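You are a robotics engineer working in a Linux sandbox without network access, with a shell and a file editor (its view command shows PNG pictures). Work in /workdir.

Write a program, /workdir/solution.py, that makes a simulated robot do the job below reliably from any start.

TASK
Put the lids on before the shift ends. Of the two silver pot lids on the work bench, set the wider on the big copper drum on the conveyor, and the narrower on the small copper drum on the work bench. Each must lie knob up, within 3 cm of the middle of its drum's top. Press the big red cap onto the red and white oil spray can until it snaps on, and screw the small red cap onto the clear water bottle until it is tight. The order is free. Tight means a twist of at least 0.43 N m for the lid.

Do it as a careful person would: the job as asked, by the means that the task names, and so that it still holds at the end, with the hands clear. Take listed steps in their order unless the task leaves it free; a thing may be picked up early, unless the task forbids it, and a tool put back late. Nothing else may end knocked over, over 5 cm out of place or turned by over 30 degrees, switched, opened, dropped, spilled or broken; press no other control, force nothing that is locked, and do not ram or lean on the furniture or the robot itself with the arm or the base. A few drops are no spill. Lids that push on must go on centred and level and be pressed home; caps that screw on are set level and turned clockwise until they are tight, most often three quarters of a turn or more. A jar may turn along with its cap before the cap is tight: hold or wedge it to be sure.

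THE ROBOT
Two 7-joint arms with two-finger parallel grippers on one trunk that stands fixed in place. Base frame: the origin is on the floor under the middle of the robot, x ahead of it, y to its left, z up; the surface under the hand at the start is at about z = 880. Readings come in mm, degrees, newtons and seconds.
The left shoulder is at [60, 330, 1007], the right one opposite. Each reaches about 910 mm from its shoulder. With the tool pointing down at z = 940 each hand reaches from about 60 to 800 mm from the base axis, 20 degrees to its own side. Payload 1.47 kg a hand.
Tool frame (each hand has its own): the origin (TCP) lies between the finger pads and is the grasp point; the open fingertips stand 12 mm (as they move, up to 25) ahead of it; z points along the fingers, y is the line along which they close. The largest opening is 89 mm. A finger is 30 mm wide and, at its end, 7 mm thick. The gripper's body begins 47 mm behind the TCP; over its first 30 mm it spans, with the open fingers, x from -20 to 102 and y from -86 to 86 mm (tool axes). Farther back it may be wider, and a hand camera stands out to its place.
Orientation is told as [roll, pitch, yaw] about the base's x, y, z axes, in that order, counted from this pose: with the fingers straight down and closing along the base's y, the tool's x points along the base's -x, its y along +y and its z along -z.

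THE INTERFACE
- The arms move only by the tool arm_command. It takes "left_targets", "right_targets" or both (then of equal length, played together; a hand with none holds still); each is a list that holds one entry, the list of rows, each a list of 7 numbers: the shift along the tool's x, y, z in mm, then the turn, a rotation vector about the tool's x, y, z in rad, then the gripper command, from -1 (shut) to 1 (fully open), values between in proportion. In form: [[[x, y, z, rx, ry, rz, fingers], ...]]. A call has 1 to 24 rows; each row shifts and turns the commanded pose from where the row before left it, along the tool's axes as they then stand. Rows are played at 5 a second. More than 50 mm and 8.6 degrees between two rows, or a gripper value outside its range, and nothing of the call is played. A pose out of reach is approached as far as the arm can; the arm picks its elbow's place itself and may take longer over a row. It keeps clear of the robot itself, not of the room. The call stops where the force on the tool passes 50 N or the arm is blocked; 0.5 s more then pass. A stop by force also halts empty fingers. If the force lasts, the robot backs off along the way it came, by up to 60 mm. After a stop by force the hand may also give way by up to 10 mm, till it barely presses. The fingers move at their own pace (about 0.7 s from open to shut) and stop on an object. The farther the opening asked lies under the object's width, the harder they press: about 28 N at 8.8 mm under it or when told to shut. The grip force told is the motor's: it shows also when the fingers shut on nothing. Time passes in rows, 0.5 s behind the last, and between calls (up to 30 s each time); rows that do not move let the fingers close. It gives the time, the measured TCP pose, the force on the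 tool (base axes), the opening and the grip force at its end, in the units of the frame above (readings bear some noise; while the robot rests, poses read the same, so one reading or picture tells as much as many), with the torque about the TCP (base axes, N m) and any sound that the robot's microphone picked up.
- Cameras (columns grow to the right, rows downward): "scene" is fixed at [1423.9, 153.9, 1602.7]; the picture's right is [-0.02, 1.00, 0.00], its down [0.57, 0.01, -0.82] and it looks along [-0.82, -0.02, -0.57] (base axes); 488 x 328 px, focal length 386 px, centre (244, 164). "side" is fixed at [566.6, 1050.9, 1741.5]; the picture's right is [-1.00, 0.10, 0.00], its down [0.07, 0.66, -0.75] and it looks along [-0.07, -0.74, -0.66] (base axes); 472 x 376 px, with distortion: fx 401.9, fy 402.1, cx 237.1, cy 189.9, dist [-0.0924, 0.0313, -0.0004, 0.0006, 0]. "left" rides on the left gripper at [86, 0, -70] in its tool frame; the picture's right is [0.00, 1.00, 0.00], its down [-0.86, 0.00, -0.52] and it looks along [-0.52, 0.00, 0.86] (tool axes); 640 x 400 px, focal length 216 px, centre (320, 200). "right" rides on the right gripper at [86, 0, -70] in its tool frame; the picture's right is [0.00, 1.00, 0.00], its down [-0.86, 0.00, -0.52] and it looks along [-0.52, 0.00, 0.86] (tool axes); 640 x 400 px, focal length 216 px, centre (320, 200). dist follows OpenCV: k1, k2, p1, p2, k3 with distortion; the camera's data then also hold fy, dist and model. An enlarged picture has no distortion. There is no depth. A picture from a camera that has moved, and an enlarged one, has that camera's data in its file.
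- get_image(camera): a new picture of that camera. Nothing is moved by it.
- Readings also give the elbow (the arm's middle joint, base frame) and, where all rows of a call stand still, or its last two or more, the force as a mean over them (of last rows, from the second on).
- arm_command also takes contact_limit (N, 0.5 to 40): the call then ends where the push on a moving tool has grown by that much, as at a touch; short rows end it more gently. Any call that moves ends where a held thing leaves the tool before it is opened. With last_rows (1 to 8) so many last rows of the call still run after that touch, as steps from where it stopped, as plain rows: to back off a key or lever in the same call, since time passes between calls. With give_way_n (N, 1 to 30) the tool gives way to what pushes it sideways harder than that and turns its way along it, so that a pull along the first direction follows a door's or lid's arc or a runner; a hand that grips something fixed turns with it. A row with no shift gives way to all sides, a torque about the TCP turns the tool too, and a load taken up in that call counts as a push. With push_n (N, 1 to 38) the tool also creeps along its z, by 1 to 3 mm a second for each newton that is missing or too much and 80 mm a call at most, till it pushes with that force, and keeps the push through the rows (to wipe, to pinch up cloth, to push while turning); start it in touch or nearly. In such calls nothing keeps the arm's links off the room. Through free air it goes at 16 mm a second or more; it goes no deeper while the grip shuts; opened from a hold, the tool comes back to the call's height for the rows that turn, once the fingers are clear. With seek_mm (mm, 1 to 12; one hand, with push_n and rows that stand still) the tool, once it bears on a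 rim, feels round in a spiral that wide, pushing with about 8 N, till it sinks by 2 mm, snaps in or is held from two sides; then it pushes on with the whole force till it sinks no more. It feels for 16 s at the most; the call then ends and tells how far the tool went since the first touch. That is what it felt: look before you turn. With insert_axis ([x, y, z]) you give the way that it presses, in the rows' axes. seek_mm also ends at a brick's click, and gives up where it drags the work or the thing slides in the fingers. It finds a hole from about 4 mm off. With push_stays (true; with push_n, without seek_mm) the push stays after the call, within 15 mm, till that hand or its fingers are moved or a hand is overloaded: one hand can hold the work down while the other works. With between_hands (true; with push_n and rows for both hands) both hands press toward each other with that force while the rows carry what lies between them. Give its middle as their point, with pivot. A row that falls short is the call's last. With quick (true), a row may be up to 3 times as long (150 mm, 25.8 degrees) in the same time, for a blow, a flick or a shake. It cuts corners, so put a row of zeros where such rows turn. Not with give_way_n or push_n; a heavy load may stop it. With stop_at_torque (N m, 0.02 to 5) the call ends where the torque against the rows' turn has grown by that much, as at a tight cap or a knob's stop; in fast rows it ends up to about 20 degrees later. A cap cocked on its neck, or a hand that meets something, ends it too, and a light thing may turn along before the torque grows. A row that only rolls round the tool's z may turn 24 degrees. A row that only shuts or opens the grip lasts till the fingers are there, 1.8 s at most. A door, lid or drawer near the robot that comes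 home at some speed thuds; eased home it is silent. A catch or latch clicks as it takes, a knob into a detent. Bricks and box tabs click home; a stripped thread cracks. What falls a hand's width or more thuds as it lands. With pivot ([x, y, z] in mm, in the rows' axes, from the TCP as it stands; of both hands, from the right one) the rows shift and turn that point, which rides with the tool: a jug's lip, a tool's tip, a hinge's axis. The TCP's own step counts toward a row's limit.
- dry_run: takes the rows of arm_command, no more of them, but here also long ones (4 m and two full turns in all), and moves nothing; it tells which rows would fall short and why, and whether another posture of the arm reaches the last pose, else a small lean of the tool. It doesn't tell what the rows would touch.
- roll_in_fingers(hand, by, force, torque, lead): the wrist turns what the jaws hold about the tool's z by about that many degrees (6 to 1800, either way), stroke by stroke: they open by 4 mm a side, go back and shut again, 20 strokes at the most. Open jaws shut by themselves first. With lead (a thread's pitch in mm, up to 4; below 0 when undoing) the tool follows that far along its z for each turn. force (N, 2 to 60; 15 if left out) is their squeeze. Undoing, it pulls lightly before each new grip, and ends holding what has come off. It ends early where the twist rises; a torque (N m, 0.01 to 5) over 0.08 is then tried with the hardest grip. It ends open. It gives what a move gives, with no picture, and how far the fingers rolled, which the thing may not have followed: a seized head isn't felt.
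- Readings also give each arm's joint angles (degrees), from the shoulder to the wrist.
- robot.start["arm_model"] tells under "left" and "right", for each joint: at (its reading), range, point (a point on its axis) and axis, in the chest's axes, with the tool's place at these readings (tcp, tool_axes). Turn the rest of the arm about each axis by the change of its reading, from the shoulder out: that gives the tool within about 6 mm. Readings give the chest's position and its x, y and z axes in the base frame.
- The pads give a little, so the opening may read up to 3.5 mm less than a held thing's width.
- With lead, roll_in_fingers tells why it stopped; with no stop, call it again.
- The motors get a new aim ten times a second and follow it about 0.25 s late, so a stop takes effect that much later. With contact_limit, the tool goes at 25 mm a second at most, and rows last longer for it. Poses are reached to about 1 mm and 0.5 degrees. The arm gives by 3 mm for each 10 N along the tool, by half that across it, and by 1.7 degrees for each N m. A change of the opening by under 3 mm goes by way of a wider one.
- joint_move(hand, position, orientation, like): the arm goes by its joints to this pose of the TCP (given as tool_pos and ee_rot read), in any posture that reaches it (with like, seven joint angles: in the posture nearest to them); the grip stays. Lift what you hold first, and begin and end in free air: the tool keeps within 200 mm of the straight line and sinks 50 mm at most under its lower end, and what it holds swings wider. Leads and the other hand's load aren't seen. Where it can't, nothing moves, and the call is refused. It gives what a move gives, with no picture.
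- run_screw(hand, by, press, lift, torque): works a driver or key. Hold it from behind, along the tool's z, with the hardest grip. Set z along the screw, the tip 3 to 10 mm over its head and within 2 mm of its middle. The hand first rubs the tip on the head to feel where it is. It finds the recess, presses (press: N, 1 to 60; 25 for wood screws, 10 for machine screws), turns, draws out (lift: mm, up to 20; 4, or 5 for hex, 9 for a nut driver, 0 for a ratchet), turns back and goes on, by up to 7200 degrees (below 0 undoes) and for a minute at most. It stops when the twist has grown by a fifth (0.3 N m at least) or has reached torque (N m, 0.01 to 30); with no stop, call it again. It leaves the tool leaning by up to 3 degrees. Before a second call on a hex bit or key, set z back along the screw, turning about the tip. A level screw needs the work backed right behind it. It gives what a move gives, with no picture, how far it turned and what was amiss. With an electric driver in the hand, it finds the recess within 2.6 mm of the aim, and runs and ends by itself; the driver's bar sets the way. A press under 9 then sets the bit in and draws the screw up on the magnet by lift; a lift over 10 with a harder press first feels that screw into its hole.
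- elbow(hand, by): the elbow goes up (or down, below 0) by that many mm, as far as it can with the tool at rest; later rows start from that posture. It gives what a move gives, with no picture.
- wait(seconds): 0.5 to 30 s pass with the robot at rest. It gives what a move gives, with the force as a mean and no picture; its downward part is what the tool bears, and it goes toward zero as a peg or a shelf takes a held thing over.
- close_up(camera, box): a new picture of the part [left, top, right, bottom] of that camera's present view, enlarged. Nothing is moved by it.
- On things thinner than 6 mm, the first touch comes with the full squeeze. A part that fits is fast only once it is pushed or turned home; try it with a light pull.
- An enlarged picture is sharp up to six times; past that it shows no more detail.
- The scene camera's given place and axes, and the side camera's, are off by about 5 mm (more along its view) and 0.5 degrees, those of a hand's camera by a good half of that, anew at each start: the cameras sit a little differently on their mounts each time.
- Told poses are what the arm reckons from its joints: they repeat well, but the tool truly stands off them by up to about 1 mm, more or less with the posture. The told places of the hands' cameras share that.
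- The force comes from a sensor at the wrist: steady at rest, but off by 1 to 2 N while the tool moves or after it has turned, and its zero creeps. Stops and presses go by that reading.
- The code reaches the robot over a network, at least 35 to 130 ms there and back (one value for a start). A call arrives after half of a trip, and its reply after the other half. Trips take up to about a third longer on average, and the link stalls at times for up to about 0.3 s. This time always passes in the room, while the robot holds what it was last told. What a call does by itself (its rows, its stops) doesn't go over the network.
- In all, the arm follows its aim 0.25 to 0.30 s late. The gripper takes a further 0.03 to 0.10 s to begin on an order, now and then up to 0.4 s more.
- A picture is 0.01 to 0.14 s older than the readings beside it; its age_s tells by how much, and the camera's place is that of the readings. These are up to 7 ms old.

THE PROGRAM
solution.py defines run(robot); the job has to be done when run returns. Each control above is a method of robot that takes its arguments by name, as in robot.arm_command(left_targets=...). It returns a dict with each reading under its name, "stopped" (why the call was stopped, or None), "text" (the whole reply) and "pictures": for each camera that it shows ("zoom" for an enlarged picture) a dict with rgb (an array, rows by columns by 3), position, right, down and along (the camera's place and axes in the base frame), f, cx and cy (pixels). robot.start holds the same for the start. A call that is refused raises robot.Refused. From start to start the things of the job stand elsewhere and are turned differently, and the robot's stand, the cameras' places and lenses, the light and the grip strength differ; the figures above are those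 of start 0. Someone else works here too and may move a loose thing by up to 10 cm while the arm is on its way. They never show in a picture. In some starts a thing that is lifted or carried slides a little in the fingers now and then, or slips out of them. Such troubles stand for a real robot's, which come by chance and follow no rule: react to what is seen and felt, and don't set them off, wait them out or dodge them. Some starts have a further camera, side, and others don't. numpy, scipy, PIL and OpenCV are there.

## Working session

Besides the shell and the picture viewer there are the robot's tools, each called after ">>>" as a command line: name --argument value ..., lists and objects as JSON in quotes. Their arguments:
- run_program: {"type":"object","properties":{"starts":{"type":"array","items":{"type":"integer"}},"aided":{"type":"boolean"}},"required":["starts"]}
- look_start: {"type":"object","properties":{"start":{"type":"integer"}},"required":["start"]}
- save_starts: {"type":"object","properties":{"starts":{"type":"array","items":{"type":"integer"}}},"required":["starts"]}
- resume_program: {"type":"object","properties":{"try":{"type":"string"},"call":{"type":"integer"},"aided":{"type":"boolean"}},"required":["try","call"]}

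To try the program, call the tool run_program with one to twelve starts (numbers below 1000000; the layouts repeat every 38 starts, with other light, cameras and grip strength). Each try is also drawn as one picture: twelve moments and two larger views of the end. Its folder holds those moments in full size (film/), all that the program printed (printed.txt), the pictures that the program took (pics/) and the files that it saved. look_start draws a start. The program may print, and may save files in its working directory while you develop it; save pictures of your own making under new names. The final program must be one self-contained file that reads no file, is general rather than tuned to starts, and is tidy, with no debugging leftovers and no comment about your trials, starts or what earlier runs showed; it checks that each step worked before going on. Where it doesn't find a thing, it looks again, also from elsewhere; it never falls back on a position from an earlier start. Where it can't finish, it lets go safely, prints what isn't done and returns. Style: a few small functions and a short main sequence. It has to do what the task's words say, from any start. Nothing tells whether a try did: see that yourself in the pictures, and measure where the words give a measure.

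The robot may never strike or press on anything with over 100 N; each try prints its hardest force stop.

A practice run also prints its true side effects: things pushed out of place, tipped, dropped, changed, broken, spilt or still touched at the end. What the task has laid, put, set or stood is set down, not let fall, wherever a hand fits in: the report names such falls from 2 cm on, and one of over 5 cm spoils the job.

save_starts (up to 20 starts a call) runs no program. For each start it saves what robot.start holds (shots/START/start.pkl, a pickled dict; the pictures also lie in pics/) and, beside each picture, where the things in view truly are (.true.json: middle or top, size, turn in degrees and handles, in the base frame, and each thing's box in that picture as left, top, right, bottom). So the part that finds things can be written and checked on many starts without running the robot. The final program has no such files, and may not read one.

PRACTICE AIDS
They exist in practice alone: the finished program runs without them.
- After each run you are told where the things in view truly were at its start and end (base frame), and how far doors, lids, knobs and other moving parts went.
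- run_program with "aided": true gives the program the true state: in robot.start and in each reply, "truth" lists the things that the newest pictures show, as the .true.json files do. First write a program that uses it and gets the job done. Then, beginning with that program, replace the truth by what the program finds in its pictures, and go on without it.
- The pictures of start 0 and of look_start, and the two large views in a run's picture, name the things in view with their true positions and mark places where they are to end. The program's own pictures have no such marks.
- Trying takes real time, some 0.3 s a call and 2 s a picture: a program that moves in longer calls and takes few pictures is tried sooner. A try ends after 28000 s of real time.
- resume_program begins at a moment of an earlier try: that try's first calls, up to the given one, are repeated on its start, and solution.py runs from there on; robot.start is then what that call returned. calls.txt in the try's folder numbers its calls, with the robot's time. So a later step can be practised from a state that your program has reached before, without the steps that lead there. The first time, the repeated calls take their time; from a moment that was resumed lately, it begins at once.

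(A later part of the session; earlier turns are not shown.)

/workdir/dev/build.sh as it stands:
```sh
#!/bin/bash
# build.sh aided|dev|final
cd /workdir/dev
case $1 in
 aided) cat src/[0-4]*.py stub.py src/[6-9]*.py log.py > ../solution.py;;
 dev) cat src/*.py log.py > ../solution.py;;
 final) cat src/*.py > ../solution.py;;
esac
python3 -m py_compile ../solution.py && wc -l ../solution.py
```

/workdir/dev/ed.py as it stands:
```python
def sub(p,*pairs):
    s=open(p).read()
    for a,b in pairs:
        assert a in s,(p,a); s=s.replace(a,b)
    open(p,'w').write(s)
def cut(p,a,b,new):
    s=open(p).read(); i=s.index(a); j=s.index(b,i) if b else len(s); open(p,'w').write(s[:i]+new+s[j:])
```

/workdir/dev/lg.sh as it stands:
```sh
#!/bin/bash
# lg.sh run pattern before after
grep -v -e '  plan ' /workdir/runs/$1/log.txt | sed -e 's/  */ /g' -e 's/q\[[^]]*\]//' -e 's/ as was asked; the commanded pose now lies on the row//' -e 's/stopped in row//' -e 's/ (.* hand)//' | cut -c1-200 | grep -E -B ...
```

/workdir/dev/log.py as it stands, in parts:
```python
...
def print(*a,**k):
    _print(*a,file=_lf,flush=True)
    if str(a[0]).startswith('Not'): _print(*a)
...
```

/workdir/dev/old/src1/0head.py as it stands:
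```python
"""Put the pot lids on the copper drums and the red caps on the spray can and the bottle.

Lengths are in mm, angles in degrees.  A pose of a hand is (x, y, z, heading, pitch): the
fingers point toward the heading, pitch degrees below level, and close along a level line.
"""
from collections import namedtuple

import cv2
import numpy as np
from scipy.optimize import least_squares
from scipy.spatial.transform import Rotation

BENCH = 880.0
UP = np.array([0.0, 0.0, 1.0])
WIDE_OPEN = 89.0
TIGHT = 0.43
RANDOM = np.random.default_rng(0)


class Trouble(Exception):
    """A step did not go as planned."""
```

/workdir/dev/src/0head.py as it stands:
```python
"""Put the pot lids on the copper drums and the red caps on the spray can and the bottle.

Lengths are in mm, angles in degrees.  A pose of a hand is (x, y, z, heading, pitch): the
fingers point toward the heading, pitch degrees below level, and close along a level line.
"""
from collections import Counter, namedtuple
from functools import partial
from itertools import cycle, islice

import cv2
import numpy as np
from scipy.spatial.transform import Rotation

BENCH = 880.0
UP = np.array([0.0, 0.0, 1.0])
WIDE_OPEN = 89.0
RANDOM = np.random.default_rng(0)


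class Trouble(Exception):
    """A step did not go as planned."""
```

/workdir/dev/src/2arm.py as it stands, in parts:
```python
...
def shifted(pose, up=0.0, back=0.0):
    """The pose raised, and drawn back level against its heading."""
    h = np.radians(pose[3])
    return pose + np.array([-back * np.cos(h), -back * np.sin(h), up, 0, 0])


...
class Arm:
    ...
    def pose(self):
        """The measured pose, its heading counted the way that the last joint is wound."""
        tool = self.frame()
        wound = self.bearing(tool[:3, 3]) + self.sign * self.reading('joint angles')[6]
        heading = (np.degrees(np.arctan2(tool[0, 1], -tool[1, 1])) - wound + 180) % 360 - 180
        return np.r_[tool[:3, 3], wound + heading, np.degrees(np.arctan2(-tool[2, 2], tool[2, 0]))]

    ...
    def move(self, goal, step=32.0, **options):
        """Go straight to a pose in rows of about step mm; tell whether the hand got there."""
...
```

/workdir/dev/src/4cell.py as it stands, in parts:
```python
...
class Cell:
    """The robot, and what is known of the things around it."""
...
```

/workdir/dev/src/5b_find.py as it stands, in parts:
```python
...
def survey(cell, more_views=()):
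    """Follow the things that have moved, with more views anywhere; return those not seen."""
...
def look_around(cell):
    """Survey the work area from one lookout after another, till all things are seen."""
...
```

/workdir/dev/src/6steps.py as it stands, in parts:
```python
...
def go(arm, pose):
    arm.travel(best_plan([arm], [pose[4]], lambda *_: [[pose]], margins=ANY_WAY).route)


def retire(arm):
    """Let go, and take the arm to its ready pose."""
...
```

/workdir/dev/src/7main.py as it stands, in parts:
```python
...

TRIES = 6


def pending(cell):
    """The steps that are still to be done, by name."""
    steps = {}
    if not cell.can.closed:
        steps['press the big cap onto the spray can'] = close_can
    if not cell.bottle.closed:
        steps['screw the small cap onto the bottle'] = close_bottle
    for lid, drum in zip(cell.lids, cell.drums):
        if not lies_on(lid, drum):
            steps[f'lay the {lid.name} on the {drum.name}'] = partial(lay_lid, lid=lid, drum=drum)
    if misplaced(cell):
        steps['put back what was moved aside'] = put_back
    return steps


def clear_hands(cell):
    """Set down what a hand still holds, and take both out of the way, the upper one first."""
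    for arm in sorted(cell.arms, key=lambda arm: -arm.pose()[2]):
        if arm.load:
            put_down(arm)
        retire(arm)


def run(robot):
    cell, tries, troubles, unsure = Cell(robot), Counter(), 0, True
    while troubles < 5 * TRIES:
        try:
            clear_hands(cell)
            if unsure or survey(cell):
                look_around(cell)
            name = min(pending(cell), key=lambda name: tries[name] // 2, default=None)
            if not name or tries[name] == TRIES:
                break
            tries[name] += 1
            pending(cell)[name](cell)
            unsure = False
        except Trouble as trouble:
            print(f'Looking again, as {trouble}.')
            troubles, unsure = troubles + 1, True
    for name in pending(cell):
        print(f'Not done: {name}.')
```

```bash
cd /workdir/dev && python3 - <<'E'
from ed import *
sub('src/7main.py',
("TRIES = 6\n","TRIES = 6\nTIDY_UP = 'put back what was moved aside'\n"),
("steps['put back what was moved aside'] = put_back","steps[TIDY_UP] = put_back"))
cut('src/7main.py','def run(robot):',None,'''def give_up(cell):
    """Lower what a hand still holds till it rests on something, and let go."""
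    for arm in cell.arms:
        with suppress(Trouble):
            if arm.load:
                arm.move(shifted(arm.pose(), BENCH - arm.pose()[2]), 3, contact_limit=3)
            retire(arm)


def run(robot):
    cell, tries, unsure = Cell(robot), Counter(), True
    for _ in range(7 * TRIES):
        try:
            clear_hands(cell)
            if unsure or survey(cell):
                look_around(cell)
            names = [name for name in pending(cell) if tries[name] < TRIES]
            if not names:
                break
            name = min(names, key=lambda name: (name == TIDY_UP, tries[name] // 2))
            tries[name] += 1
            pending(cell)[name](cell)
            unsure = False
        except Trouble as trouble:
            print(f'Looking again, as {trouble}.')
            unsure = True
    else:
        give_up(cell)
    for name in pending(cell):
        print(f'Not done: {name}.')
''')
sub('src/0head.py',("from functools","from contextlib import suppress\nfrom functools"))
E
./build.sh dev; ./lg.sh 018_start84 . | head -70; ls ../runs/018_start84 ../runs/018_start84/film
```

```text
1118 ../solution.py
 no side
 #1 [5] arm l [ 306.2 238.6 1267.2 -47.5 81.3] F[-1.5 -0.4 -1.1] Mz0.06 gap 88.8  
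 #2 [10] arm l [ 380. 429.9 1279.6 94.8 90. ] F[-0.9 -0.4 -0.8] Mz0.02 gap 88.8  
 #3 [11] joi l [ 380. 430. 1279.6 94.8 89.9] F[-0.8 -0.5 -1. ] Mz0.01 gap 88.8  
 #4 [14] arm r [ 397.4 -453.6 1291.5 -113.7 95. ] F[-0.2 0.5 1.5] Mz-0.01 gap 88.8  
 #5 [15] arm r [ 380.7 -430. 1279. -95. 90.4] F[ 0.1 -0.4 -0.1] Mz0.0 gap 88.8  
 #6 [16] joi r [ 380.9 -429.8 1279.3 -95.2 90.4] F[ 0.1 -0.1 0.4] Mz0.0 gap 88.8  
 #7 [18] arm l [ 425.1 329.7 1279.1 47.4 90.1] F[-1.4 -0.4 -1.2] Mz0.03 gap 88.8  
 #8 [20] arm l [ 470.2 230.4 1281.1 -0.2 90.1] F[-1.7 -0.3 -1.1] Mz0.03 gap 88.8  
 #10 [23] arm l [ 424.6 329.6 1279.4 47.5 90.2] F[-1.3 -0.4 -1.4] Mz0.03 gap 88.8  
 #11 [25] arm l [ 379.4 429.7 1280.6 95.3 90. ] F[-0.9 -0.5 -0.9] Mz0.01 gap 88.8  
 #12 [25] joi l [ 379.8 429.9 1280.8 95.2 89.9] F[-0.9 -0.4 -0.9] Mz0.02 gap 88.8  
 #14 [28] arm r [ 424.5 -330.3 1279.5 -47.4 90.3] F[-0.9 -0.4 0.7] Mz0.0 gap 88.8  
 #15 [30] arm r [ 470.7 -229.3 1280.4 -0.2 89.8] F[-0.3 -0.2 0.5] Mz0.0 gap 88.8  
 #17 [32] arm r [ 426. -330.3 1279.9 -47.5 90. ] F[-0.3 0.1 0.3] Mz0.01 gap 88.8  
 #18 [34] arm r [ 379.5 -429.8 1280.2 -94.8 90.1] F[0.2 0. 0.4] Mz0.0 gap 88.8  
 #19 [35] joi r [ 379.4 -429.7 1280.5 -94.7 90. ] F[-0.1 -0.1 0.5] Mz0.0 gap 88.8  
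 survey @7 big drum:10 small drum:4 wide lid:4 narrow lid:2 bottle:9 TILT22 spray can:7 big cap:3 small cap:5
 around @7 big drum:10 small drum:4 wide lid:4 narrow lid:2 bottle:9 TILT22 spray can:7 big cap:3 small cap:5
== close_can 
 #24 [42] arm l [ 380.4 231.4 1163.2 80.9 83.5] F[-1. -0.8 -0.9] Mz-0.01 gap 88.8  
 #25 [45] arm l [333.7 -68.8 988.6 34.1 89.9] F[-1. -0.4 -1.1] Mz0.03 gap 88.8  
 survey @10 big drum:10 small drum:4 wide lid:4 narrow lid:2 bottle:9 TILT22 spray can:7 big cap:3 small cap:5
 fit @11 left measure big cap score 0.52 raw err [ 3.2 -0.7 -1.6] tilt 0
 measure big cap [331.4 -68.2 880. ] err [1.4 1.8 0. ]
 #31 [46] arm l [331.3 -67.7 964.6 34.7 89.9] F[-1.5 -0.4 -1.4] Mz0.03 gap 88.8  
 #32 [49] arm l [331.9 -68.2 913.5 34.2 89.9] F[-0.2 0. -0.1] Mz0.0 gap 88.8  4 
 #33 [50] arm l [331.8 -68.1 913.9 34.2 89.9] F[-0.1 -0. 0. ] Mz0.0 gap 64.9  
 fit @13 left held big cap score 0.43 raw err [ 3.1 -0.9 -1.4] tilt 0
 in hand [ 0.5 -0.4 32.4]
 #37 [53] arm l [331.5 -67.4 964. 34.7 89.9] F[-0.2 -0.2 -0.2] Mz0.0 gap 64.9  
 #38 [54] arm l [331. -68.7 989.2 34.1 90.4] F[-0.2 0. -0.1] Mz0.0 gap 64.9  
 #39 [57] arm l [ 331.3 -68.2 1207.7 34.1 90.5] F[ 0. -0.1 0. ] Mz-0.01 gap 64.9  
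 #40 [58] arm l [ 334.8 86.5 1246. 0.4 90. ] F[ 0. -0.3 -0.3] Mz0.0 gap 64.9  
 #41 [61] arm l [ 128. 191. 1207. -45.6 90.3] F[ 0. -0.3 -0.4] Mz0.0 gap 64.9  
 #42 [62] arm l [ 173.1 99.8 1105.8 -45.5 89.6] F[0. 0. 0.] Mz0.0 gap 64.9  
 survey @17 big drum:10 small drum:4 wide lid:4 narrow lid:2 bottle:9 TILT22 spray can:7 small cap:5
 fit @18 left measure spray can score 0.53 raw err [ 1.7 -0.5 4.6] tilt 0
 measure spray can [213.2 49.8 880. ] err [ 2.2 -1.2 0. ]
 fit @20 left held big cap score 0.48 raw err [ 2. -0.6 -1.1] tilt 0
 in hand [-0.4 -0.7 32.5]
 #51 [67] arm l [ 213.2 49.3 1105.8 -45.5 90. ] F[ 0. 0. -0.3] Mz0.0 gap 64.9  
 #52 [69] arm l [ 213.2 49.4 1065.1 -45.5 90.1] F[ 0.1 -0.1 0.1] Mz0.01 gap 64.9  4 
 #53 [72] arm l [ 212.7 49. 1044.6 -45.5 90.1] F[-0.2 0. 0.6] Mz-0.01 gap 64.9  3  13: TOUCH' 
 peck big cap pitch 90 HIT [0.1 0.4 0.3]
 #54 [74] arm l [ 212.9 48.8 1043.5 -45.5 90. ] F[0.1 0. 0.2] Mz0.02 gap 64.9  18  8: TOUCH's ['heard: snap']
 #55 [75] arm l [ 212.7 48.7 1043.8 -45.5 90.3] F[ 0. -0.5 -1.5] Mz0.0 gap 64.9  
 #56 [76] arm l [ 212.8 48.6 1044.9 -45.5 90.3] F[ 0.1 0.1 -0.4] Mz-0.01 gap 88.8  
 #57 [78] arm l [ 213.3 50.6 1094.4 -45.5 90.1] F[ 0.2 -0.1 -0.4] Mz-0.01 gap 88.8  
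 #58 [79] arm l [ 170.7 92.5 1104.7 -45.5 89.7] F[0.1 0.2 0. ] Mz0.0 gap 88.8  
 fit @22 left measure big cap score 0.63 raw err [ 2.7 -0.5 -1.9] tilt 0
 measure spray can [213. 51.7 880. ] err [ 2. -1.3 0. ]
 #61 [81] arm l [ 158.7 116.6 1159.6 -45. 89.6] F[ 0.2 -0.2 -0.2] Mz-0.01 gap 88.8  
 #62 [83] arm l [ 270. 274.3 1221.1 24.4 89.7] F[-0.1 0.1 0.2] Mz0.0 gap 88.8  
 #63 [86] arm l [ 380.1 429.6 1280.1 95.3 90.3] F[0.4 0. 0.3] Mz-0.02 gap 88.8  
 #64 [87] joi l [ 379.9 429.2 1279.9 95.1 90.2] F[0.3 0.2 0.2] Mz-0.01 gap 88.8  
 survey @26 big drum:10 small drum:4 wide lid:4 narrow lid:2 bottle:9 TILT22 spray can:2 small cap:5
== close_bottle 
 #68 [95] arm l [ 539.5 115.8 1196.2 -48.4 83.1] F[-0.2 0.2 0. ] Mz0.0 gap 88.8  
 #69 [98] arm l [ 512.8 -135.2 1093.5 -116. 55.1] F[0. 0.3 0.1] Mz0.01 gap 88.8  
 #70 [100] arm l [ 553.4 -176.8 980.9 -115.8 55.1] F[ 0.1 0.6 -0.2] Mz0.02 gap 88.8  
 survey @29 big drum:10 small drum:4 wide lid:4 narrow lid:2 bottle:9 TILT22 spray can:2 small cap:5
 fit @30 left measure small cap score 0.58 raw err [ 2.9 -0.1 -1.9] tilt 0
 measure small cap [ 549.7 -180.8 880. ] err [-0.3 -0.8 0. ]
 #76 [101] arm l [ 549.9 -180.6 981.2 -115.9 55.1] F[-0.1 0.6 0.1] Mz0.04 gap 88.8  
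 #77 [102] arm l [ 550. -180.1 957.1 -115.3 54.6] F[0. 0.6 0.4] Mz0.04 gap 88.8  
 #78 [105] arm l [ 549.3 -181.2 906. -116.1 55.2] F[ 0.1 -0.3 0.1] Mz-0.01 gap 88.8  4 
 #79 [107] arm l [ 550.1 -181.1 909.2 -116.2 55.2] F[0. 0.8 3.5] Mz-0.02 gap 33.6  
 fit @32 left held small cap score 0.33 raw err [-7.5 -0.2 5. ] tilt 0
 in hand [-25.4 -0.3 28.1]
../runs/018_start84:
calls.txt
film
film.png
log.txt
pics
printed.txt
rec.pkl
solution.py

../runs/018_start84/film:
00_0s.png
01_35s.png
02_57s.png
03_86s.png
04_116s.png
05_164s.png
06_204s.png
07_276s.png
08_364s.png
09_455s.png
10_485s.png
11_560s.png
```

>>> run_program --starts '[101,102,104,105,106,107,108,109,110,111,112,113]' --aided true

```text
start 101: the program ran to its end; ended at 364 s after 259 calls; force stops 0; side effects: none; picture: runs/019_start101/film.png
truly, at the start (base frame, mm): metal lid middle [613.0, 84.0, 911.0], turned 92.0 degrees; second copper drum top top [901.0, 173.0, 1024.0], turned 86.0 degrees; small pot lid middle [282.0, 103.0, 911.0], turned -9.0 degrees; drum small top top [505.0, 312.0, 1000.0], turned -39.0 degrees; penetrating oil can middle [443.0, -208.0, 961.0], turned 14.0 degrees; rinse water bottle middle [481.0, -81.0, 1001.0], turned -74.0 degrees; small copper drum middle [505.0, 312.0, 940.0], turned 1.0 degrees; lid middle [380.0, -70.0, 903.0], turned -90.0 degrees
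truly, at the end (base frame, mm): metal lid middle [896.0, 176.0, 1055.0], turned 79.0 degrees; second copper drum top top [901.0, 173.0, 1024.0], turned 86.0 degrees; small pot lid middle [502.0, 315.0, 1031.0], turned 18.0 degrees; drum small top top [505.0, 312.0, 1000.0], turned -39.0 degrees; penetrating oil can middle [441.0, -210.0, 961.0], turned 14.0 degrees; rinse water bottle middle [483.0, -79.0, 1001.0], turned -70.0 degrees; lid middle [441.0, -210.0, 1033.0], turned -84.0 degrees; small copper drum middle [505.0, 312.0, 940.0], turned 1.0 degrees; lid middle [483.0, -79.0, 1116.0], turned 38.0 degrees; sanding block middle [570.0, 520.0, 895.0], turned -10.0 degrees; bolt middle [488.0, 600.0, 889.0], turned -90.0 degrees

start 102: the program ran to its end; ended at 323 s after 223 calls; force stops 0; side effects: none; picture: runs/019_start102/film.png
truly, at the start (base frame, mm): metal lid middle [635.0, 275.0, 911.0], turned 175.0 degrees; second copper drum top top [920.0, 266.0, 1024.0], turned -138.0 degrees; small pot lid middle [388.0, 622.0, 911.0], turned 65.0 degrees; drum small top top [610.0, 500.0, 1000.0], turned -130.0 degrees; penetrating oil can middle [483.0, 228.0, 961.0], turned -13.0 degrees; rinse water bottle middle [319.0, -133.0, 1001.0], turned 103.0 degrees; lid middle [600.0, 20.0, 891.0], turned -90.0 degrees; lid middle [380.0, 130.0, 903.0], turned -90.0 degrees; small copper drum middle [610.0, 500.0, 940.0], turned -90.0 degrees
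truly, at the end (base frame, mm): metal lid middle [924.0, 272.0, 1055.0], turned 86.0 degrees; second copper drum top top [920.0, 266.0, 1024.0], turned -138.0 degrees; small pot lid middle [613.0, 499.0, 1031.0], turned 10.0 degrees; drum small top top [610.0, 500.0, 1000.0], turned -130.0 degrees; penetrating oil can middle [481.0, 229.0, 961.0], turned -13.0 degrees; rinse water bottle middle [320.0, -131.0, 1001.0], turned 99.0 degrees; lid middle [481.0, 229.0, 1033.0], turned -71.0 degrees; lid middle [320.0, -131.0, 1116.0], turned -90.0 degrees; small copper drum middle [610.0, 500.0, 940.0], turned -90.0 degrees

start 104: the program ran to its end; ended at 315 s after 231 calls; force stops 0; side effects: none; picture: runs/019_start104/film.png
truly, at the start (base frame, mm): metal lid middle [606.0, 69.0, 911.0], turned -100.0 degrees; second copper drum top top [924.0, -161.0, 1024.0], turned 109.0 degrees; small pot lid middle [373.0, 330.0, 911.0], turned 178.0 degrees; drum small top top [610.0, 350.0, 1000.0], turned -130.0 degrees; penetrating oil can middle [304.0, 93.0, 961.0], turned 111.0 degrees; rinse water bottle middle [280.0, -122.0, 1001.0], turned -18.0 degrees; lid middle [380.0, -20.0, 903.0], turned -90.0 degrees
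truly, at the end (base frame, mm): metal lid middle [929.0, -163.0, 1055.0], turned -115.0 degrees; second copper drum top top [924.0, -161.0, 1024.0], turned 109.0 degrees; small pot lid middle [608.0, 353.0, 1031.0], turned 179.0 degrees; drum small top top [610.0, 350.0, 1000.0], turned -130.0 degrees; penetrating oil can middle [304.0, 94.0, 961.0], turned 111.0 degrees; rinse water bottle middle [279.0, -122.0, 1001.0], turned -19.0 degrees; lid middle [279.0, -122.0, 1115.0], turned -2.0 degrees; small copper drum middle [610.0, 350.0, 940.0], turned -90.0 degrees; lid middle [304.0, 94.0, 1033.0], turned 150.0 degrees

start 105: the program ran to its end; ended at 334 s after 254 calls; force stops 0; side effects: none; picture: runs/019_start105/film.png
truly, at the start (base frame, mm): metal lid middle [608.0, -39.0, 911.0], turned -11.0 degrees; second copper drum top top [930.0, 155.0, 1024.0], turned -24.0 degrees; small pot lid middle [396.0, 166.0, 911.0], turned -180.0 degrees; drum small top top [637.0, 257.0, 1000.0], turned 150.0 degrees; penetrating oil can middle [319.0, -101.0, 961.0], turned 161.0 degrees; rinse water bottle middle [437.0, -197.0, 1001.0], turned -13.0 degrees; lid middle [430.0, -70.0, 903.0], turned -90.0 degrees
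truly, at the end (base frame, mm): metal lid middle [928.0, 163.0, 1055.0], turned 0.0 degrees; second copper drum top top [930.0, 155.0, 1024.0], turned -24.0 degrees; small pot lid middle [636.0, 265.0, 1031.0], turned -173.0 degrees; drum small top top [637.0, 257.0, 1000.0], turned 150.0 degrees; penetrating oil can middle [318.0, -101.0, 961.0], turned 161.0 degrees; rinse water bottle middle [437.0, -197.0, 1001.0], turned -17.0 degrees; lid middle [437.0, -197.0, 1116.0], turned -42.0 degrees; lid middle [318.0, -101.0, 1033.0], turned -147.0 degrees; small copper drum middle [637.0, 257.0, 940.0], turned -170.0 degrees

start 106: the program ran to its end; ended at 328 s after 255 calls; force stops 0; side effects: none; picture: runs/019_start106/film.png
truly, at the start (base frame, mm): metal lid middle [583.0, -20.0, 911.0], turned -90.0 degrees; second copper drum top top [894.0, -142.0, 1024.0], turned 77.0 degrees; small pot lid middle [357.0, 129.0, 911.0], turned -176.0 degrees; drum small top top [560.0, 250.0, 1000.0], turned -130.0 degrees; penetrating oil can middle [425.0, -84.0, 961.0], turned -150.0 degrees; rinse water bottle middle [393.0, -398.0, 1001.0], turned 129.0 degrees; lid middle [330.0, -120.0, 903.0], turned -90.0 degrees; small copper drum middle [560.0, 250.0, 940.0], turned -90.0 degrees
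truly, at the end (base frame, mm): metal lid middle [905.0, -139.0, 1055.0], turned -178.0 degrees; second copper drum top top [894.0, -142.0, 1024.0], turned 77.0 degrees; small pot lid middle [560.0, 253.0, 1031.0], turned 179.0 degrees; drum small top top [560.0, 250.0, 1000.0], turned -130.0 degrees; penetrating oil can middle [426.0, -83.0, 961.0], turned -150.0 degrees; rinse water bottle middle [394.0, -393.0, 1001.0], turned 128.0 degrees; lid middle [394.0, -393.0, 1115.0], turned -25.0 degrees; small copper drum middle [560.0, 250.0, 940.0], turned -90.0 degrees; sanding block middle [520.0, 470.0, 895.0], turned -10.0 degrees; bolt middle [438.0, 550.0, 889.0], turned -90.0 degrees; lid middle [426.0, -83.0, 1033.0], turned -19.0 degrees

start 107: the program ran to its end; ended at 318 s after 233 calls; force stops 0; side effects: none; picture: runs/019_start107/film.png
truly, at the start (base frame, mm): metal lid middle [491.0, 14.0, 911.0], turned 17.0 degrees; second copper drum top top [903.0, -87.0, 1024.0], turned 79.0 degrees; small pot lid middle [360.0, 280.0, 911.0], turned -101.0 degrees; drum small top top [566.0, 256.0, 1000.0], turned -42.0 degrees; penetrating oil can middle [280.0, 17.0, 961.0], turned -89.0 degrees; rinse water bottle middle [408.0, -421.0, 1001.0], turned 19.0 degrees; lid middle [330.0, -120.0, 903.0], turned -90.0 degrees; lid middle [550.0, -230.0, 891.0], turned -90.0 degrees; small copper drum middle [566.0, 256.0, 940.0], turned -2.0 degrees
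truly, at the end (base frame, mm): metal lid middle [895.0, -85.0, 1055.0], turned -55.0 degrees; second copper drum top top [903.0, -87.0, 1024.0], turned 79.0 degrees; small pot lid middle [567.0, 252.0, 1031.0], turned -35.0 degrees; drum small top top [566.0, 256.0, 1000.0], turned -42.0 degrees; penetrating oil can middle [279.0, 15.0, 961.0], turned -89.0 degrees; rinse water bottle middle [408.0, -420.0, 1001.0], turned 19.0 degrees; lid middle [408.0, -420.0, 1116.0], turned -12.0 degrees; small copper drum middle [566.0, 256.0, 940.0], turned -2.0 degrees; sanding block middle [520.0, 470.0, 895.0], turned -10.0 degrees; bolt middle [438.0, 550.0, 889.0], turned -90.0 degrees

start 108: the program ran to its end; ended at 306 s after 223 calls; force stops 0; side effects: none; picture: runs/019_start108/film.png
truly, at the start (base frame, mm): metal lid middle [567.0, 9.0, 911.0], turned 87.0 degrees; second copper drum top top [911.0, -87.0, 1024.0], turned -131.0 degrees; small pot lid middle [303.0, 210.0, 911.0], turned 4.0 degrees; drum small top top [583.0, 231.0, 1000.0], turned -128.0 degrees; penetrating oil can middle [421.0, -28.0, 961.0], turned -113.0 degrees; rinse water bottle middle [444.0, -316.0, 1001.0], turned 151.0 degrees; lid middle [380.0, -120.0, 903.0], turned -90.0 degrees; small copper drum middle [583.0, 231.0, 940.0], turned -88.0 degrees
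truly, at the end (base frame, mm): metal lid middle [910.0, -75.0, 1055.0], turned -9.0 degrees; second copper drum top top [911.0, -87.0, 1024.0], turned -131.0 degrees; small pot lid middle [583.0, 238.0, 1031.0], turned 4.0 degrees; drum small top top [583.0, 231.0, 1000.0], turned -128.0 degrees; penetrating oil can middle [421.0, -30.0, 961.0], turned -113.0 degrees; rinse water bottle middle [445.0, -315.0, 1001.0], turned 153.0 degrees; lid middle [445.0, -315.0, 1116.0], turned -14.0 degrees; small copper drum middle [583.0, 231.0, 940.0], turned -88.0 degrees; bolt middle [488.0, 550.0, 889.0], turned -90.0 degrees; sanding block middle [570.0, 470.0, 895.0], turned -10.0 degrees

start 109: the program ran to its end; ended at 313 s after 223 calls; force stops 0; side effects: none; picture: runs/019_start109/film.png
truly, at the start (base frame, mm): metal lid middle [589.0, 50.0, 911.0], turned -176.0 degrees; second copper drum top top [913.0, 80.0, 1024.0], turned 41.0 degrees; small pot lid middle [327.0, 254.0, 911.0], turned -172.0 degrees; drum small top top [610.0, 300.0, 1000.0], turned -130.0 degrees; penetrating oil can middle [364.0, -162.0, 961.0], turned -41.0 degrees; rinse water bottle middle [481.0, -352.0, 1001.0], turned 113.0 degrees; lid middle [380.0, -70.0, 903.0], turned -90.0 degrees
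truly, at the end (base frame, mm): metal lid middle [909.0, 86.0, 1055.0], turned 146.0 degrees; second copper drum top top [913.0, 80.0, 1024.0], turned 41.0 degrees; small pot lid middle [613.0, 302.0, 1031.0], turned -175.0 degrees; drum small top top [610.0, 300.0, 1000.0], turned -130.0 degrees; penetrating oil can middle [363.0, -162.0, 961.0], turned -40.0 degrees; rinse water bottle middle [482.0, -353.0, 1001.0], turned 115.0 degrees; lid middle [482.0, -353.0, 1116.0], turned -16.0 degrees; lid middle [363.0, -162.0, 1033.0], turned -171.0 degrees; small copper drum middle [610.0, 300.0, 940.0], turned -90.0 degrees; sanding block middle [570.0, 520.0, 895.0], turned -10.0 degrees; bolt middle [488.0, 600.0, 889.0], turned -90.0 degrees

start 110: the program ran to its end; ended at 305 s after 216 calls; force stops 0; side effects: none; picture: runs/019_start110/film.png
truly, at the start (base frame, mm): metal lid middle [633.0, 330.0, 911.0], turned -90.0 degrees; second copper drum top top [933.0, 118.0, 1024.0], turned 124.0 degrees; small pot lid middle [291.0, 720.0, 911.0], turned 60.0 degrees; drum small top top [610.0, 600.0, 1000.0], turned -130.0 degrees; penetrating oil can middle [482.0, 416.0, 961.0], turned 165.0 degrees; rinse water bottle middle [382.0, 72.0, 1001.0], turned 174.0 degrees; lid middle [380.0, 230.0, 903.0], turned -90.0 degrees; lid middle [600.0, 120.0, 891.0], turned -90.0 degrees
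truly, at the end (base frame, mm): metal lid middle [929.0, 117.0, 1055.0], turned 170.0 degrees; second copper drum top top [933.0, 118.0, 1024.0], turned 124.0 degrees; small pot lid middle [612.0, 605.0, 1031.0], turned 27.0 degrees; drum small top top [610.0, 600.0, 1000.0], turned -130.0 degrees; penetrating oil can middle [482.0, 415.0, 961.0], turned 165.0 degrees; rinse water bottle middle [378.0, 74.0, 1001.0], turned 174.0 degrees; small copper drum middle [610.0, 600.0, 940.0], turned -90.0 degrees; lid middle [482.0, 415.0, 1033.0], turned -136.0 degrees; nut middle [645.0, 745.0, 884.0], turned -90.0 degrees; nut middle [645.0, 780.0, 884.0], turned -70.0 degrees; sanding block middle [570.0, 820.0, 895.0], turned -10.0 degrees; hand brush middle [700.0, 920.0, 919.0], turned -87.0 degrees; bolt middle [488.0, 900.0, 889.0], turned -90.0 degrees; polish tin middle [565.0, 970.0, 893.0], turned -80.0 degrees

start 111: the program ran to its end; ended at 508 s after 331 calls; force stops 0; side effects: none; picture: runs/019_start111/film.png
truly, at the start (base frame, mm): metal lid middle [633.0, 30.0, 911.0], turned -90.0 degrees; second copper drum top top [928.0, -137.0, 1024.0], turned -144.0 degrees; small pot lid middle [337.0, 165.0, 911.0], turned -63.0 degrees; drum small top top [591.0, 255.0, 1000.0], turned 135.0 degrees; penetrating oil can middle [470.0, 10.0, 961.0], turned 66.0 degrees; rinse water bottle middle [471.0, -326.0, 1001.0], turned 131.0 degrees; lid middle [380.0, -70.0, 903.0], turned -90.0 degrees; lid middle [600.0, -180.0, 891.0], turned -90.0 degrees; small copper drum middle [591.0, 255.0, 940.0], turned 175.0 degrees
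truly, at the end (base frame, mm): metal lid middle [924.0, -130.0, 1055.0], turned 116.0 degrees; second copper drum top top [928.0, -137.0, 1024.0], turned -144.0 degrees; small pot lid middle [591.0, 258.0, 1031.0], turned -145.0 degrees; drum small top top [591.0, 255.0, 1000.0], turned 135.0 degrees; penetrating oil can middle [470.0, 11.0, 961.0], turned 65.0 degrees; rinse water bottle middle [467.0, -328.0, 1001.0], turned 128.0 degrees; lid middle [467.0, -328.0, 1116.0], turned 13.0 degrees; small copper drum middle [591.0, 255.0, 940.0], turned 175.0 degrees; sanding block middle [570.0, 520.0, 895.0], turned -10.0 degrees; bolt middle [488.0, 600.0, 889.0], turned -90.0 degrees

start 112: the program ran to its end; ended at 320 s after 240 calls; force stops 0; side effects: none; picture: runs/019_start112/film.png
truly, at the start (base frame, mm): metal lid middle [573.0, 85.0, 911.0], turned 64.0 degrees; second copper drum top top [903.0, 68.0, 1024.0], turned -23.0 degrees; small pot lid middle [384.0, 316.0, 911.0], turned 103.0 degrees; drum small top top [610.0, 400.0, 1000.0], turned -130.0 degrees; penetrating oil can middle [389.0, 148.0, 961.0], turned -11.0 degrees; rinse water bottle middle [298.0, -78.0, 1001.0], turned 23.0 degrees; lid middle [380.0, 30.0, 903.0], turned -90.0 degrees; lid middle [600.0, -80.0, 891.0], turned -90.0 degrees
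truly, at the end (base frame, mm): metal lid middle [905.0, 63.0, 1055.0], turned -18.0 degrees; second copper drum top top [903.0, 68.0, 1024.0], turned -23.0 degrees; small pot lid middle [615.0, 395.0, 1031.0], turned 85.0 degrees; drum small top top [610.0, 400.0, 1000.0], turned -130.0 degrees; penetrating oil can middle [389.0, 152.0, 961.0], turned -11.0 degrees; rinse water bottle middle [298.0, -76.0, 1001.0], turned 22.0 degrees; lid middle [389.0, 152.0, 1033.0], turned -72.0 degrees; small copper drum middle [610.0, 400.0, 940.0], turned -90.0 degrees; lid middle [298.0, -76.0, 1116.0], turned -2.0 degrees

start 113: the program ran to its end; ended at 313 s after 239 calls; force stops 0; side effects: none; picture: runs/019_start113/film.png
truly, at the start (base frame, mm): metal lid middle [484.0, 218.0, 911.0], turned -170.0 degrees; second copper drum top top [892.0, 76.0, 1024.0], turned -108.0 degrees; small pot lid middle [300.0, 536.0, 911.0], turned 67.0 degrees; drum small top top [572.0, 457.0, 1000.0], turned 138.0 degrees; penetrating oil can middle [238.0, 75.0, 961.0], turned -136.0 degrees; rinse water bottle middle [208.0, -174.0, 1001.0], turned -43.0 degrees; lid middle [330.0, 80.0, 903.0], turned -90.0 degrees; lid middle [550.0, -30.0, 891.0], turned -90.0 degrees; small copper drum middle [572.0, 457.0, 940.0], turned 178.0 degrees
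truly, at the end (base frame, mm): metal lid middle [894.0, 74.0, 1055.0], turned 98.0 degrees; second copper drum top top [892.0, 76.0, 1024.0], turned -108.0 degrees; small pot lid middle [570.0, 461.0, 1031.0], turned 9.0 degrees; drum small top top [572.0, 457.0, 1000.0], turned 138.0 degrees; penetrating oil can middle [238.0, 77.0, 961.0], turned -136.0 degrees; rinse water bottle middle [206.0, -173.0, 1001.0], turned -47.0 degrees; lid middle [206.0, -173.0, 1116.0], turned -93.0 degrees; small copper drum middle [572.0, 457.0, 940.0], turned 178.0 degrees
```

```bash
cd /workdir/dev; python3 st.py 019 s; grep -c snap ../runs/019*/log.txt | tr '\n' ' '
```

```text
019_start101 looks2 noside; miss0; roll256; #165 !wide lid is not in the fingers.
019_start102 looks1 noside; miss0; roll253
019_start104 looks1 noside; miss1; roll264
019_start105 looks1 #78  shifted wide lid [608. -39. 880.] [572.0, -30.0, 911.0] tilt 0; #78  shifted wide lid [563. -28. 880.] [534.0, -21.0, 911.0] tilt 0; #78 MOVED wide lid [-71. 14.3 0. ]; miss1; roll256
019_start106 looks1 miss2; roll264
019_start107 looks1 noside; miss1; roll262
019_start108 looks1 noside; miss0; roll255
019_start109 looks1 noside; miss0; roll256
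019_start110 looks1 noside; miss0; roll263; #212 left hand out of reach, approached as far as the arm can: row 2 (row 2: the arm is stretch; #212 !e is no clear way for the hand.; #212 !e is no clear way for the hand.; #212 !e is no clear way for the hand.; #212 !e is no clear way for the hand.; #212 !e is no clear way for the hand.; #212 !e is no clear way for the hand.; #212 !e is no clear way for the hand.; #212 !e is no clear way for the hand.; #212 !e is no clear way for the hand.; #212 !e is no clear way for the hand.; #212 !e is no clear way for the hand.; #212 !e is no clear way for the hand.; #212 !e is no clear way for the hand.; #212 !e is no clear way for the hand.; #212 !e is no clear way for the hand.; #212 !e is no clear way for the hand.; #212 !e is no clear way for the hand.; #212 !e is no clear way for the hand.; #212 !e is no clear way for the hand.; #212 !e is no clear way for the hand.; #212 !e is no clear way for the hand.; #212 !e is no clear way for the hand.; #212 !e is no clear way for the hand.; #212 !e is no clear way for the hand.; #212 !e is no clear way for the hand.; #212 !e is no clear way for the hand.; #212 !e is no clear way for the hand.; #212 !e is no clear way for the hand.; #212 !e is no clear way for the hand.; #212 !e is no clear way for the hand.; #212 !e is no clear way for the hand.; #212 !e is no clear way for the hand.; #212 !e is no clear way for the hand.; #212 !e is no clear way for the hand.; #212 !e is no clear way for the hand.; #212 !e is no clear way for the hand.; #212 !e is no clear way for the hand.; #212 !e is no clear way for the hand.
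019_start111 looks2 noside; miss0; roll255; #176 !wide lid finds no footing.; >bot; >bot
019_start112 looks1 miss0; roll251
019_start113 looks1 miss0; roll256
measure big cap 24 med 0.66 [(0.59, '102@11'), (0.59, '111@11'), (0.6, '104@11')]
held big cap 36 med 0.525 [(0.47, '108@13'), (0.48, '107@13'), (0.49, '108@20')]
measure spray can 12 med 0.545 [(0.5, '111@18'), (0.51, '106@21'), (0.52, '110@18')]
measure small cap 65 med 0.6 [(0.48, '113@65'), (0.5, '101@55'), (0.51, '106@71')]
held small cap 41 med 0.49 [(0.37, '106@49'), (0.38, '106@53'), (0.41, '111@34')]
measure bottle 12 med 0.67 [(0.6, '111@39'), (0.61, '112@45'), (0.63, '108@39')]
measure wide lid 27 med 0.72 [(0.67, '111@70'), (0.67, '111@89'), (0.67, '111@94')]
measure big drum 12 med 0.615 [(0.58, '102@72'), (0.58, '104@76'), (0.6, '105@93')]
measure narrow lid 24 med 0.62 [(0.56, '102@80'), (0.56, '110@85'), (0.56, '113@93')]
measure small drum 12 med 0.575 [(0.54, '107@91'), (0.54, '109@87'), (0.55, '104@91')]
neck bottle 5 med 0.42 [(0.32, '104@45'), (0.36, '107@45'), (0.42, '106@51')]
../runs/019_start101/log.txt:1 ../runs/019_start102/log.txt:1 ../runs/019_start104/log.txt:1 ../runs/019_start105/log.txt:1 ../runs/019_start106/log.txt:1 ../runs/019_start107/log.txt:1 ../runs/019_start108/log.txt:1 ../runs/019_start109/log.txt:1 ../runs/019_start110/log.txt:1 ../runs/019_start111/log.txt:1 ../runs/019_start112/log.txt:1 ../runs/019_start113/log.txt:1 
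```

View /workdir/runs/018_start84/film/01_35s.png

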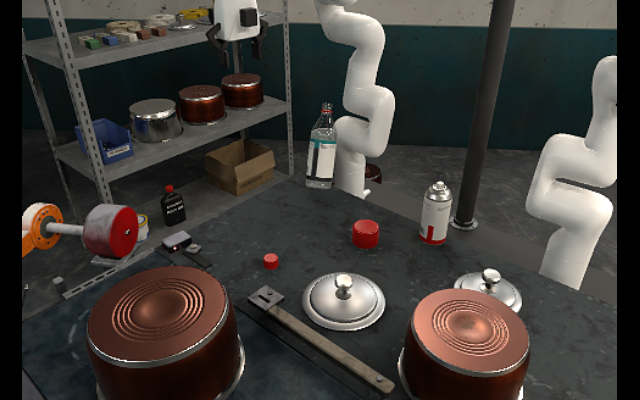

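```bash
cd /workdir/dev && grep -v '  plan' ../runs/019_start110/log.txt | sed -e 's/  */ /g' | grep -B14 -A3 '#212' | cut -c1-330; grep -A8 '#212' ../runs/019_start110/log.txt | tail -7| cut -c1-200; ./lg.sh 019_start111 'no footing' 22 32
```

```text
 #196 [279] arm l [292.1 718.3 984.4 119.4 90. ] F[ 0. -1.2 0.3] Mz-0.01 gap 88.5 q[-18 -5 -40 118 -4 66 63] 
 #197 [282] arm l [293.5 717.8 935. 119.4 90. ] F[-0.5 -0.5 0. ] Mz0.01 gap 88.5 q[-18 -2 -40 124 -1 57 61] 4 
 #198 [283] arm l [293.7 717.5 935.4 119.4 90. ] F[-0.2 -0.1 0.6] Mz-0.06 gap 37.2 q[-18 -1 -40 124 -1 58 62] 
 #199 [284] arm l [292.8 717.7 984.6 119.4 90. ] F[ 0. -0.4 -1.9] Mz0.0 gap 37.2 q[-18 -5 -39 118 -4 66 63] 
 #200 [286] arm l [ 293. 718.4 1010.4 119.4 90. ] F[-0.5 -0.4 -2.7] Mz0.01 gap 37.2 q[-18 -6 -39 115 -4 70 64] 
 #201 [289] arm l [ 173.5 522.1 1240.9 119.4 90.1] F[-0.2 0. -1.6] Mz0.0 gap 37.2 q[-21 -40 -17 101 -12 117 80] 
 #202 [291] arm l [ 255.9 478.1 1264. 104.4 89.9] F[ 0. 0.1 -2.1] Mz-0.01 gap 37.2 q[-15 -31 -11 93 -6 118 77] 
 #203 [293] arm l [ 490.3 542.4 1240.9 86.4 89.9] F[ 0. 0. -1.6] Mz0.0 gap 37.2 q[-15 14 -16 52 4 114 58] 
 #204 [295] arm l [ 612.1 601.2 1104.1 86.4 90. ] F[ 1. 0.3 -2.1] Mz0.0 gap 37.2 q[-20 37 -15 43 9 101 57] 
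 survey @84 big drum:2 small drum:3 wide lid:0 bottle:3 spray can:2
 #208 [297] arm l [ 612.1 601.6 1076.5 85.9 89.9] F[-0.7 0.2 -2.4] Mz-0.01 gap 37.2 q[-18 33 -15 54 8 94 56] 4 
 #209 [300] arm l [ 611.9 601.8 1055.1 85.9 90. ] F[-0.4 -0.4 -1.7] Mz0.01 gap 37.2 q[-17 32 -15 60 8 89 56] 3 stopped in row 14 (left hand): TOUCH as was asked; the commanded pose now lies on the row' 
 #210 [302] arm l [ 612. 601.9 1055. 86. 89.9] F[-0.1 0. -0.4] Mz0.0 gap 88.8 q[-17 32 -15 60 8 89 56] 
 #211 [303] arm l [ 612.2 601.7 1105.5 86.2 90.2] F[-0.1 0.5 -1. ] Mz0.0 gap 88.8 q[-20 38 -15 41 9 102 57] 
 #212 [304] arm l [ 610.9 602.1 1121.1 86.2 90.1] F[ 0.3 0.5 -0.2] Mz0.0 gap 88.8 q[-24 48 -13 19 11 113 58] ['left hand out of reach, approached as far as the arm can: row 2 (row 2: the arm is stretched; short by 8.0 mm and 0.0 degrees)']
 fit @85 left measure narrow lid score 0.56 raw err [-2.2 0.1 -1.1] tilt 0
 measure narrow lid [ 612. 602.3 1000. ] err [-0. -2.7 0. ]
 fit @87 left measure small drum score 0.57 raw err [-0.5 0.9 -1.2] tilt 0
  measure narrow lid [ 612.   602.3 1000. ] err [-0.  -2.7  0. ]
  fit @87 left measure small drum score 0.57 raw err [-0.5  0.9 -1.2] tilt 0
  measure small drum [610.9 598.9 880. ] err [ 0.9 -1.1  0. ]
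  plan left [] pitch 90.0 margin 12 None
  plan left [] pitch 90.0 margin 3 None
  plan left [] pitch 90.0 margin -10 None
  plan left [] pitch 90.0 margin -40 None
 #150 [238] arm l [ 389.1 80.4 1227.6 31.8 36.4] F[ 1.3 2.4 -0.8] Mz-0.17 gap 88.8  
 #151 [242] arm l [ 378. 430. 1281.1 95.3 89.8] F[ 0.7 1.3 -3.7] Mz-0.03 gap 88.8  
 #152 [242] joi l [ 378.1 429.9 1281.3 95.4 89.8] F[ 0.7 1.5 -4. ] Mz-0.03 gap 88.8  
 survey @61 big drum:9 small drum:4 wide lid:5 narrow lid:4 bottle:4 spray can:3
== lay_lid wide lid big drum
 #156 [248] arm r [ 512. -230.3 1210.6 3.4 60.1] F[ 0.2 -0.1 -0.1] Mz0.01 gap 88.8  
 #157 [252] arm r [ 644.3 -29.6 1141.6 102.8 29.9] F[ 0.3 -0.1 -0.6] Mz0.04 gap 88.8  
 #158 [254] arm r [ 644.8 -30.2 1046.1 102.7 30.1] F[0. 0.1 0. ] Mz0.01 gap 88.8  
 survey @64 big drum:9 small drum:4 wide lid:5 narrow lid:4 bottle:4 spray can:3 UNSEEN bottle
 fit @65 right measure wide lid score 0.68 raw err [ 0.4 -0.1 -4.1] tilt 0
 measure wide lid [633.5 27.4 880. ] err [ 0.5 -2.6 0. ]
 #164 [255] arm r [ 647.7 -37.8 1044.9 102.2 29.8] F[ 0.2 0. -0.2] Mz0.02 gap 88.8  
 #165 [257] arm r [638. 10. 979.4 102.6 29.8] F[0.1 0.1 0.1] Mz0.02 gap 88.8  
 #166 [259] arm r [634.4 21.3 934.7 102.6 30.2] F[ 0. 0. -0.1] Mz0.01 gap 88.8  4 
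 #167 [261] arm r [634.5 21.2 934.6 102.7 30.2] F[ 0. -0. 0.] Mz-0.04 gap 37.2  
 #168 [262] arm r [633.9 11.4 979.7 103. 29.9] F[-5.7 0.3 -3.2] Mz0.1 gap 37.2  
 #169 [264] arm r [ 649.9 -39.2 1045.4 102.2 30.3] F[-0.2 -0.4 -3.4] Mz-0.05 gap 37.2  
 #170 [267] arm r [ 646.2 64. 1157.4 50.4 30.1] F[-0.1 0.3 -3.3] Mz-0.02 gap 37.2  
 #171 [271] arm r [ 904.8 -133.4 1124.1 13.3 29.9] F[ 0. -0.3 -4.1] Mz0.03 gap 37.2  
 survey @69 big drum:9 small drum:4 narrow lid:4 bottle:4 spray can:3
 #175 [273] arm r [ 911.9 -130.7 1106.9 13.2 30. ] F[ 0. 0. -3.2] Mz0.02 gap 37.2  4  6: TOUCH' 
 #176 [275] arm r [ 915.4 -131.4 1102.5 13.1 30. ] F[ 0.1 0. -3.2] Mz-0.01 gap 37.2  4  2: TOUCH' 
Looking again, as the wide lid finds no footing.
== put_down right
 #177 [276] arm r [ 904.3 -132.6 1123.9 13.2 30. ] F[-0.1 0.3 -3.5] Mz-0.04 gap 37.2  
 #178 [279] arm r [ 773.6 -164. 1258. 13.1 29.9] F[-0.1 0.2 -3.3] Mz-0.02 gap 37.2  
 #179 [281] arm r [ 604.5 -179.3 1266.1 17.2 29.9] F[ 0.1 0.1 -3.2] Mz-0.01 gap 37.2  
 #180 [283] arm r [ 408. -202.1 1258.6 30.1 30.2] F[ 0. -0.1 -3.3] Mz0.0 gap 37.2  
 #181 [286] arm r [ 538.2 -154.5 980.4 30. 30. ] F[-0.4 0.2 -3.2] Mz-0.03 gap 37.2  
 #182 [288] arm r [ 538. -155.7 960.5 30. 29.9] F[-0.1 0.2 -3.3] Mz-0.04 gap 37.2  4  6: TOUCH' 
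 #183 [289] arm r [ 538.1 -156.4 955.8 30.4 30.2] F[ 0.7 0.3 -0.5] Mz-0.01 gap 37.2  4 
 #184 [291] arm r [ 539. -156.4 949.8 30.5 30. ] F[-0.3 0. -2.4] Mz0.05 gap 37.2  3  5: TOUCH' 
 #185 [292] arm r [ 538.2 -156. 949.3 30.5 29.9] F[ 0. -0.1 -0.7] Mz0.0 gap 88.8  
 #186 [293] arm r [ 528.2 -162.6 980.1 29.9 30. ] F[ 0.1 -0.2 -0.4] Mz0.02 gap 88.8  
 #187 [295] arm r [ 486.3 -185.9 1045.9 29.9 29.9] F[ 0.2 -0.3 -0.1] Mz0.05 gap 88.8  
 fit @70 right measure wide lid score 0.67 raw err [ 0.9 1.2 -5.3] tilt 0
 measure wide lid [ 542.9 -155.6 880. ] err [-2.1 -2.6 0. ]
 #190 [297] arm r [ 486.9 -185.7 1160.1 29.9 30.1] F[ 0.2 0. -0.4] Mz0.01 gap 88.8  
 #191 [300] arm r [ 485.1 -414.8 1220.7 22.9 80.7] F[ 0.3 -0.3 -0.1] Mz0.02 gap 88.8  
 #192 [305] arm r [ 380.4 -429.5 1280.3 -94.9 90.3] F[ 0.1 -0.3 -0.2] Mz0.01 gap 88.8  
 #193 [309] joi r [ 380. -429.3 1280.6 -94.9 90.4] F[ 0.2 -0.3 -0.2] Mz0.01 gap 88.8  
 #194 [312] arm l [ 362.4 280.5 1283.7 16. 86.7] F[ 2.9 3.5 -3.8] Mz-0.05 gap 88.8  
 #195 [316] arm l [ 359.8 120.7 1280.7 -69.9 89.9] F[ 1.6 2.7 -4. ] Mz-0.02 gap 88.8  
 #197 [319] arm l [ 366.8 292.7 1280.6 19.6 85.1] F[ 2.5 3.6 -3.4] Mz-0.06 gap 88.8  
 #198 [322] arm l [ 380.9 429.6 1280.9 94.9 89.9] F[ 1.1 1.5 -3.9] Mz-0.03 gap 88.8  
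 #199 [323] joi l [ 380.9 429.9 1280.9 94.7 89.9] F[ 0.9 1.6 -3.8] Mz-0.02 gap 88.8  
 #201 [327] arm r [ 359.5 -273.9 1280.5 -10.8 86.9] F[ 0.2 -0.2 0. ] Mz0.01 gap 88.8  
 #202 [330] arm r [ 360.6 -120.1 1280.6 70. 89.9] F[ 0.5 -0.2 -0.4] Mz0.01 gap 88.8  
 #204 [333] arm r [ 352.3 -254.5 1282. 4.4 86.2] F[ 0.1 -0.3 0. ] Mz0.01 gap 88.8  
 #205 [337] arm r [ 380.1 -430.1 1280.2 -95.3 89.9] F[ 0.4 0. -0.3] Mz0.0 gap 88.8  
 #206 [338] joi r [ 379.8 -430.4 1279.7 -95.1 89.9] F[ 0.3 -0.3 -0.1] Mz0.01 gap 88.8  
 survey @78 big drum:9 small drum:4 wide lid:3 narrow lid:4 bottle:4 spray can:3
 around @78 big drum:9 small drum:4 wide lid:3 narrow lid:4 bottle:4 spray can:3
== lay_lid wide lid big drum
== relocate bottle 
```

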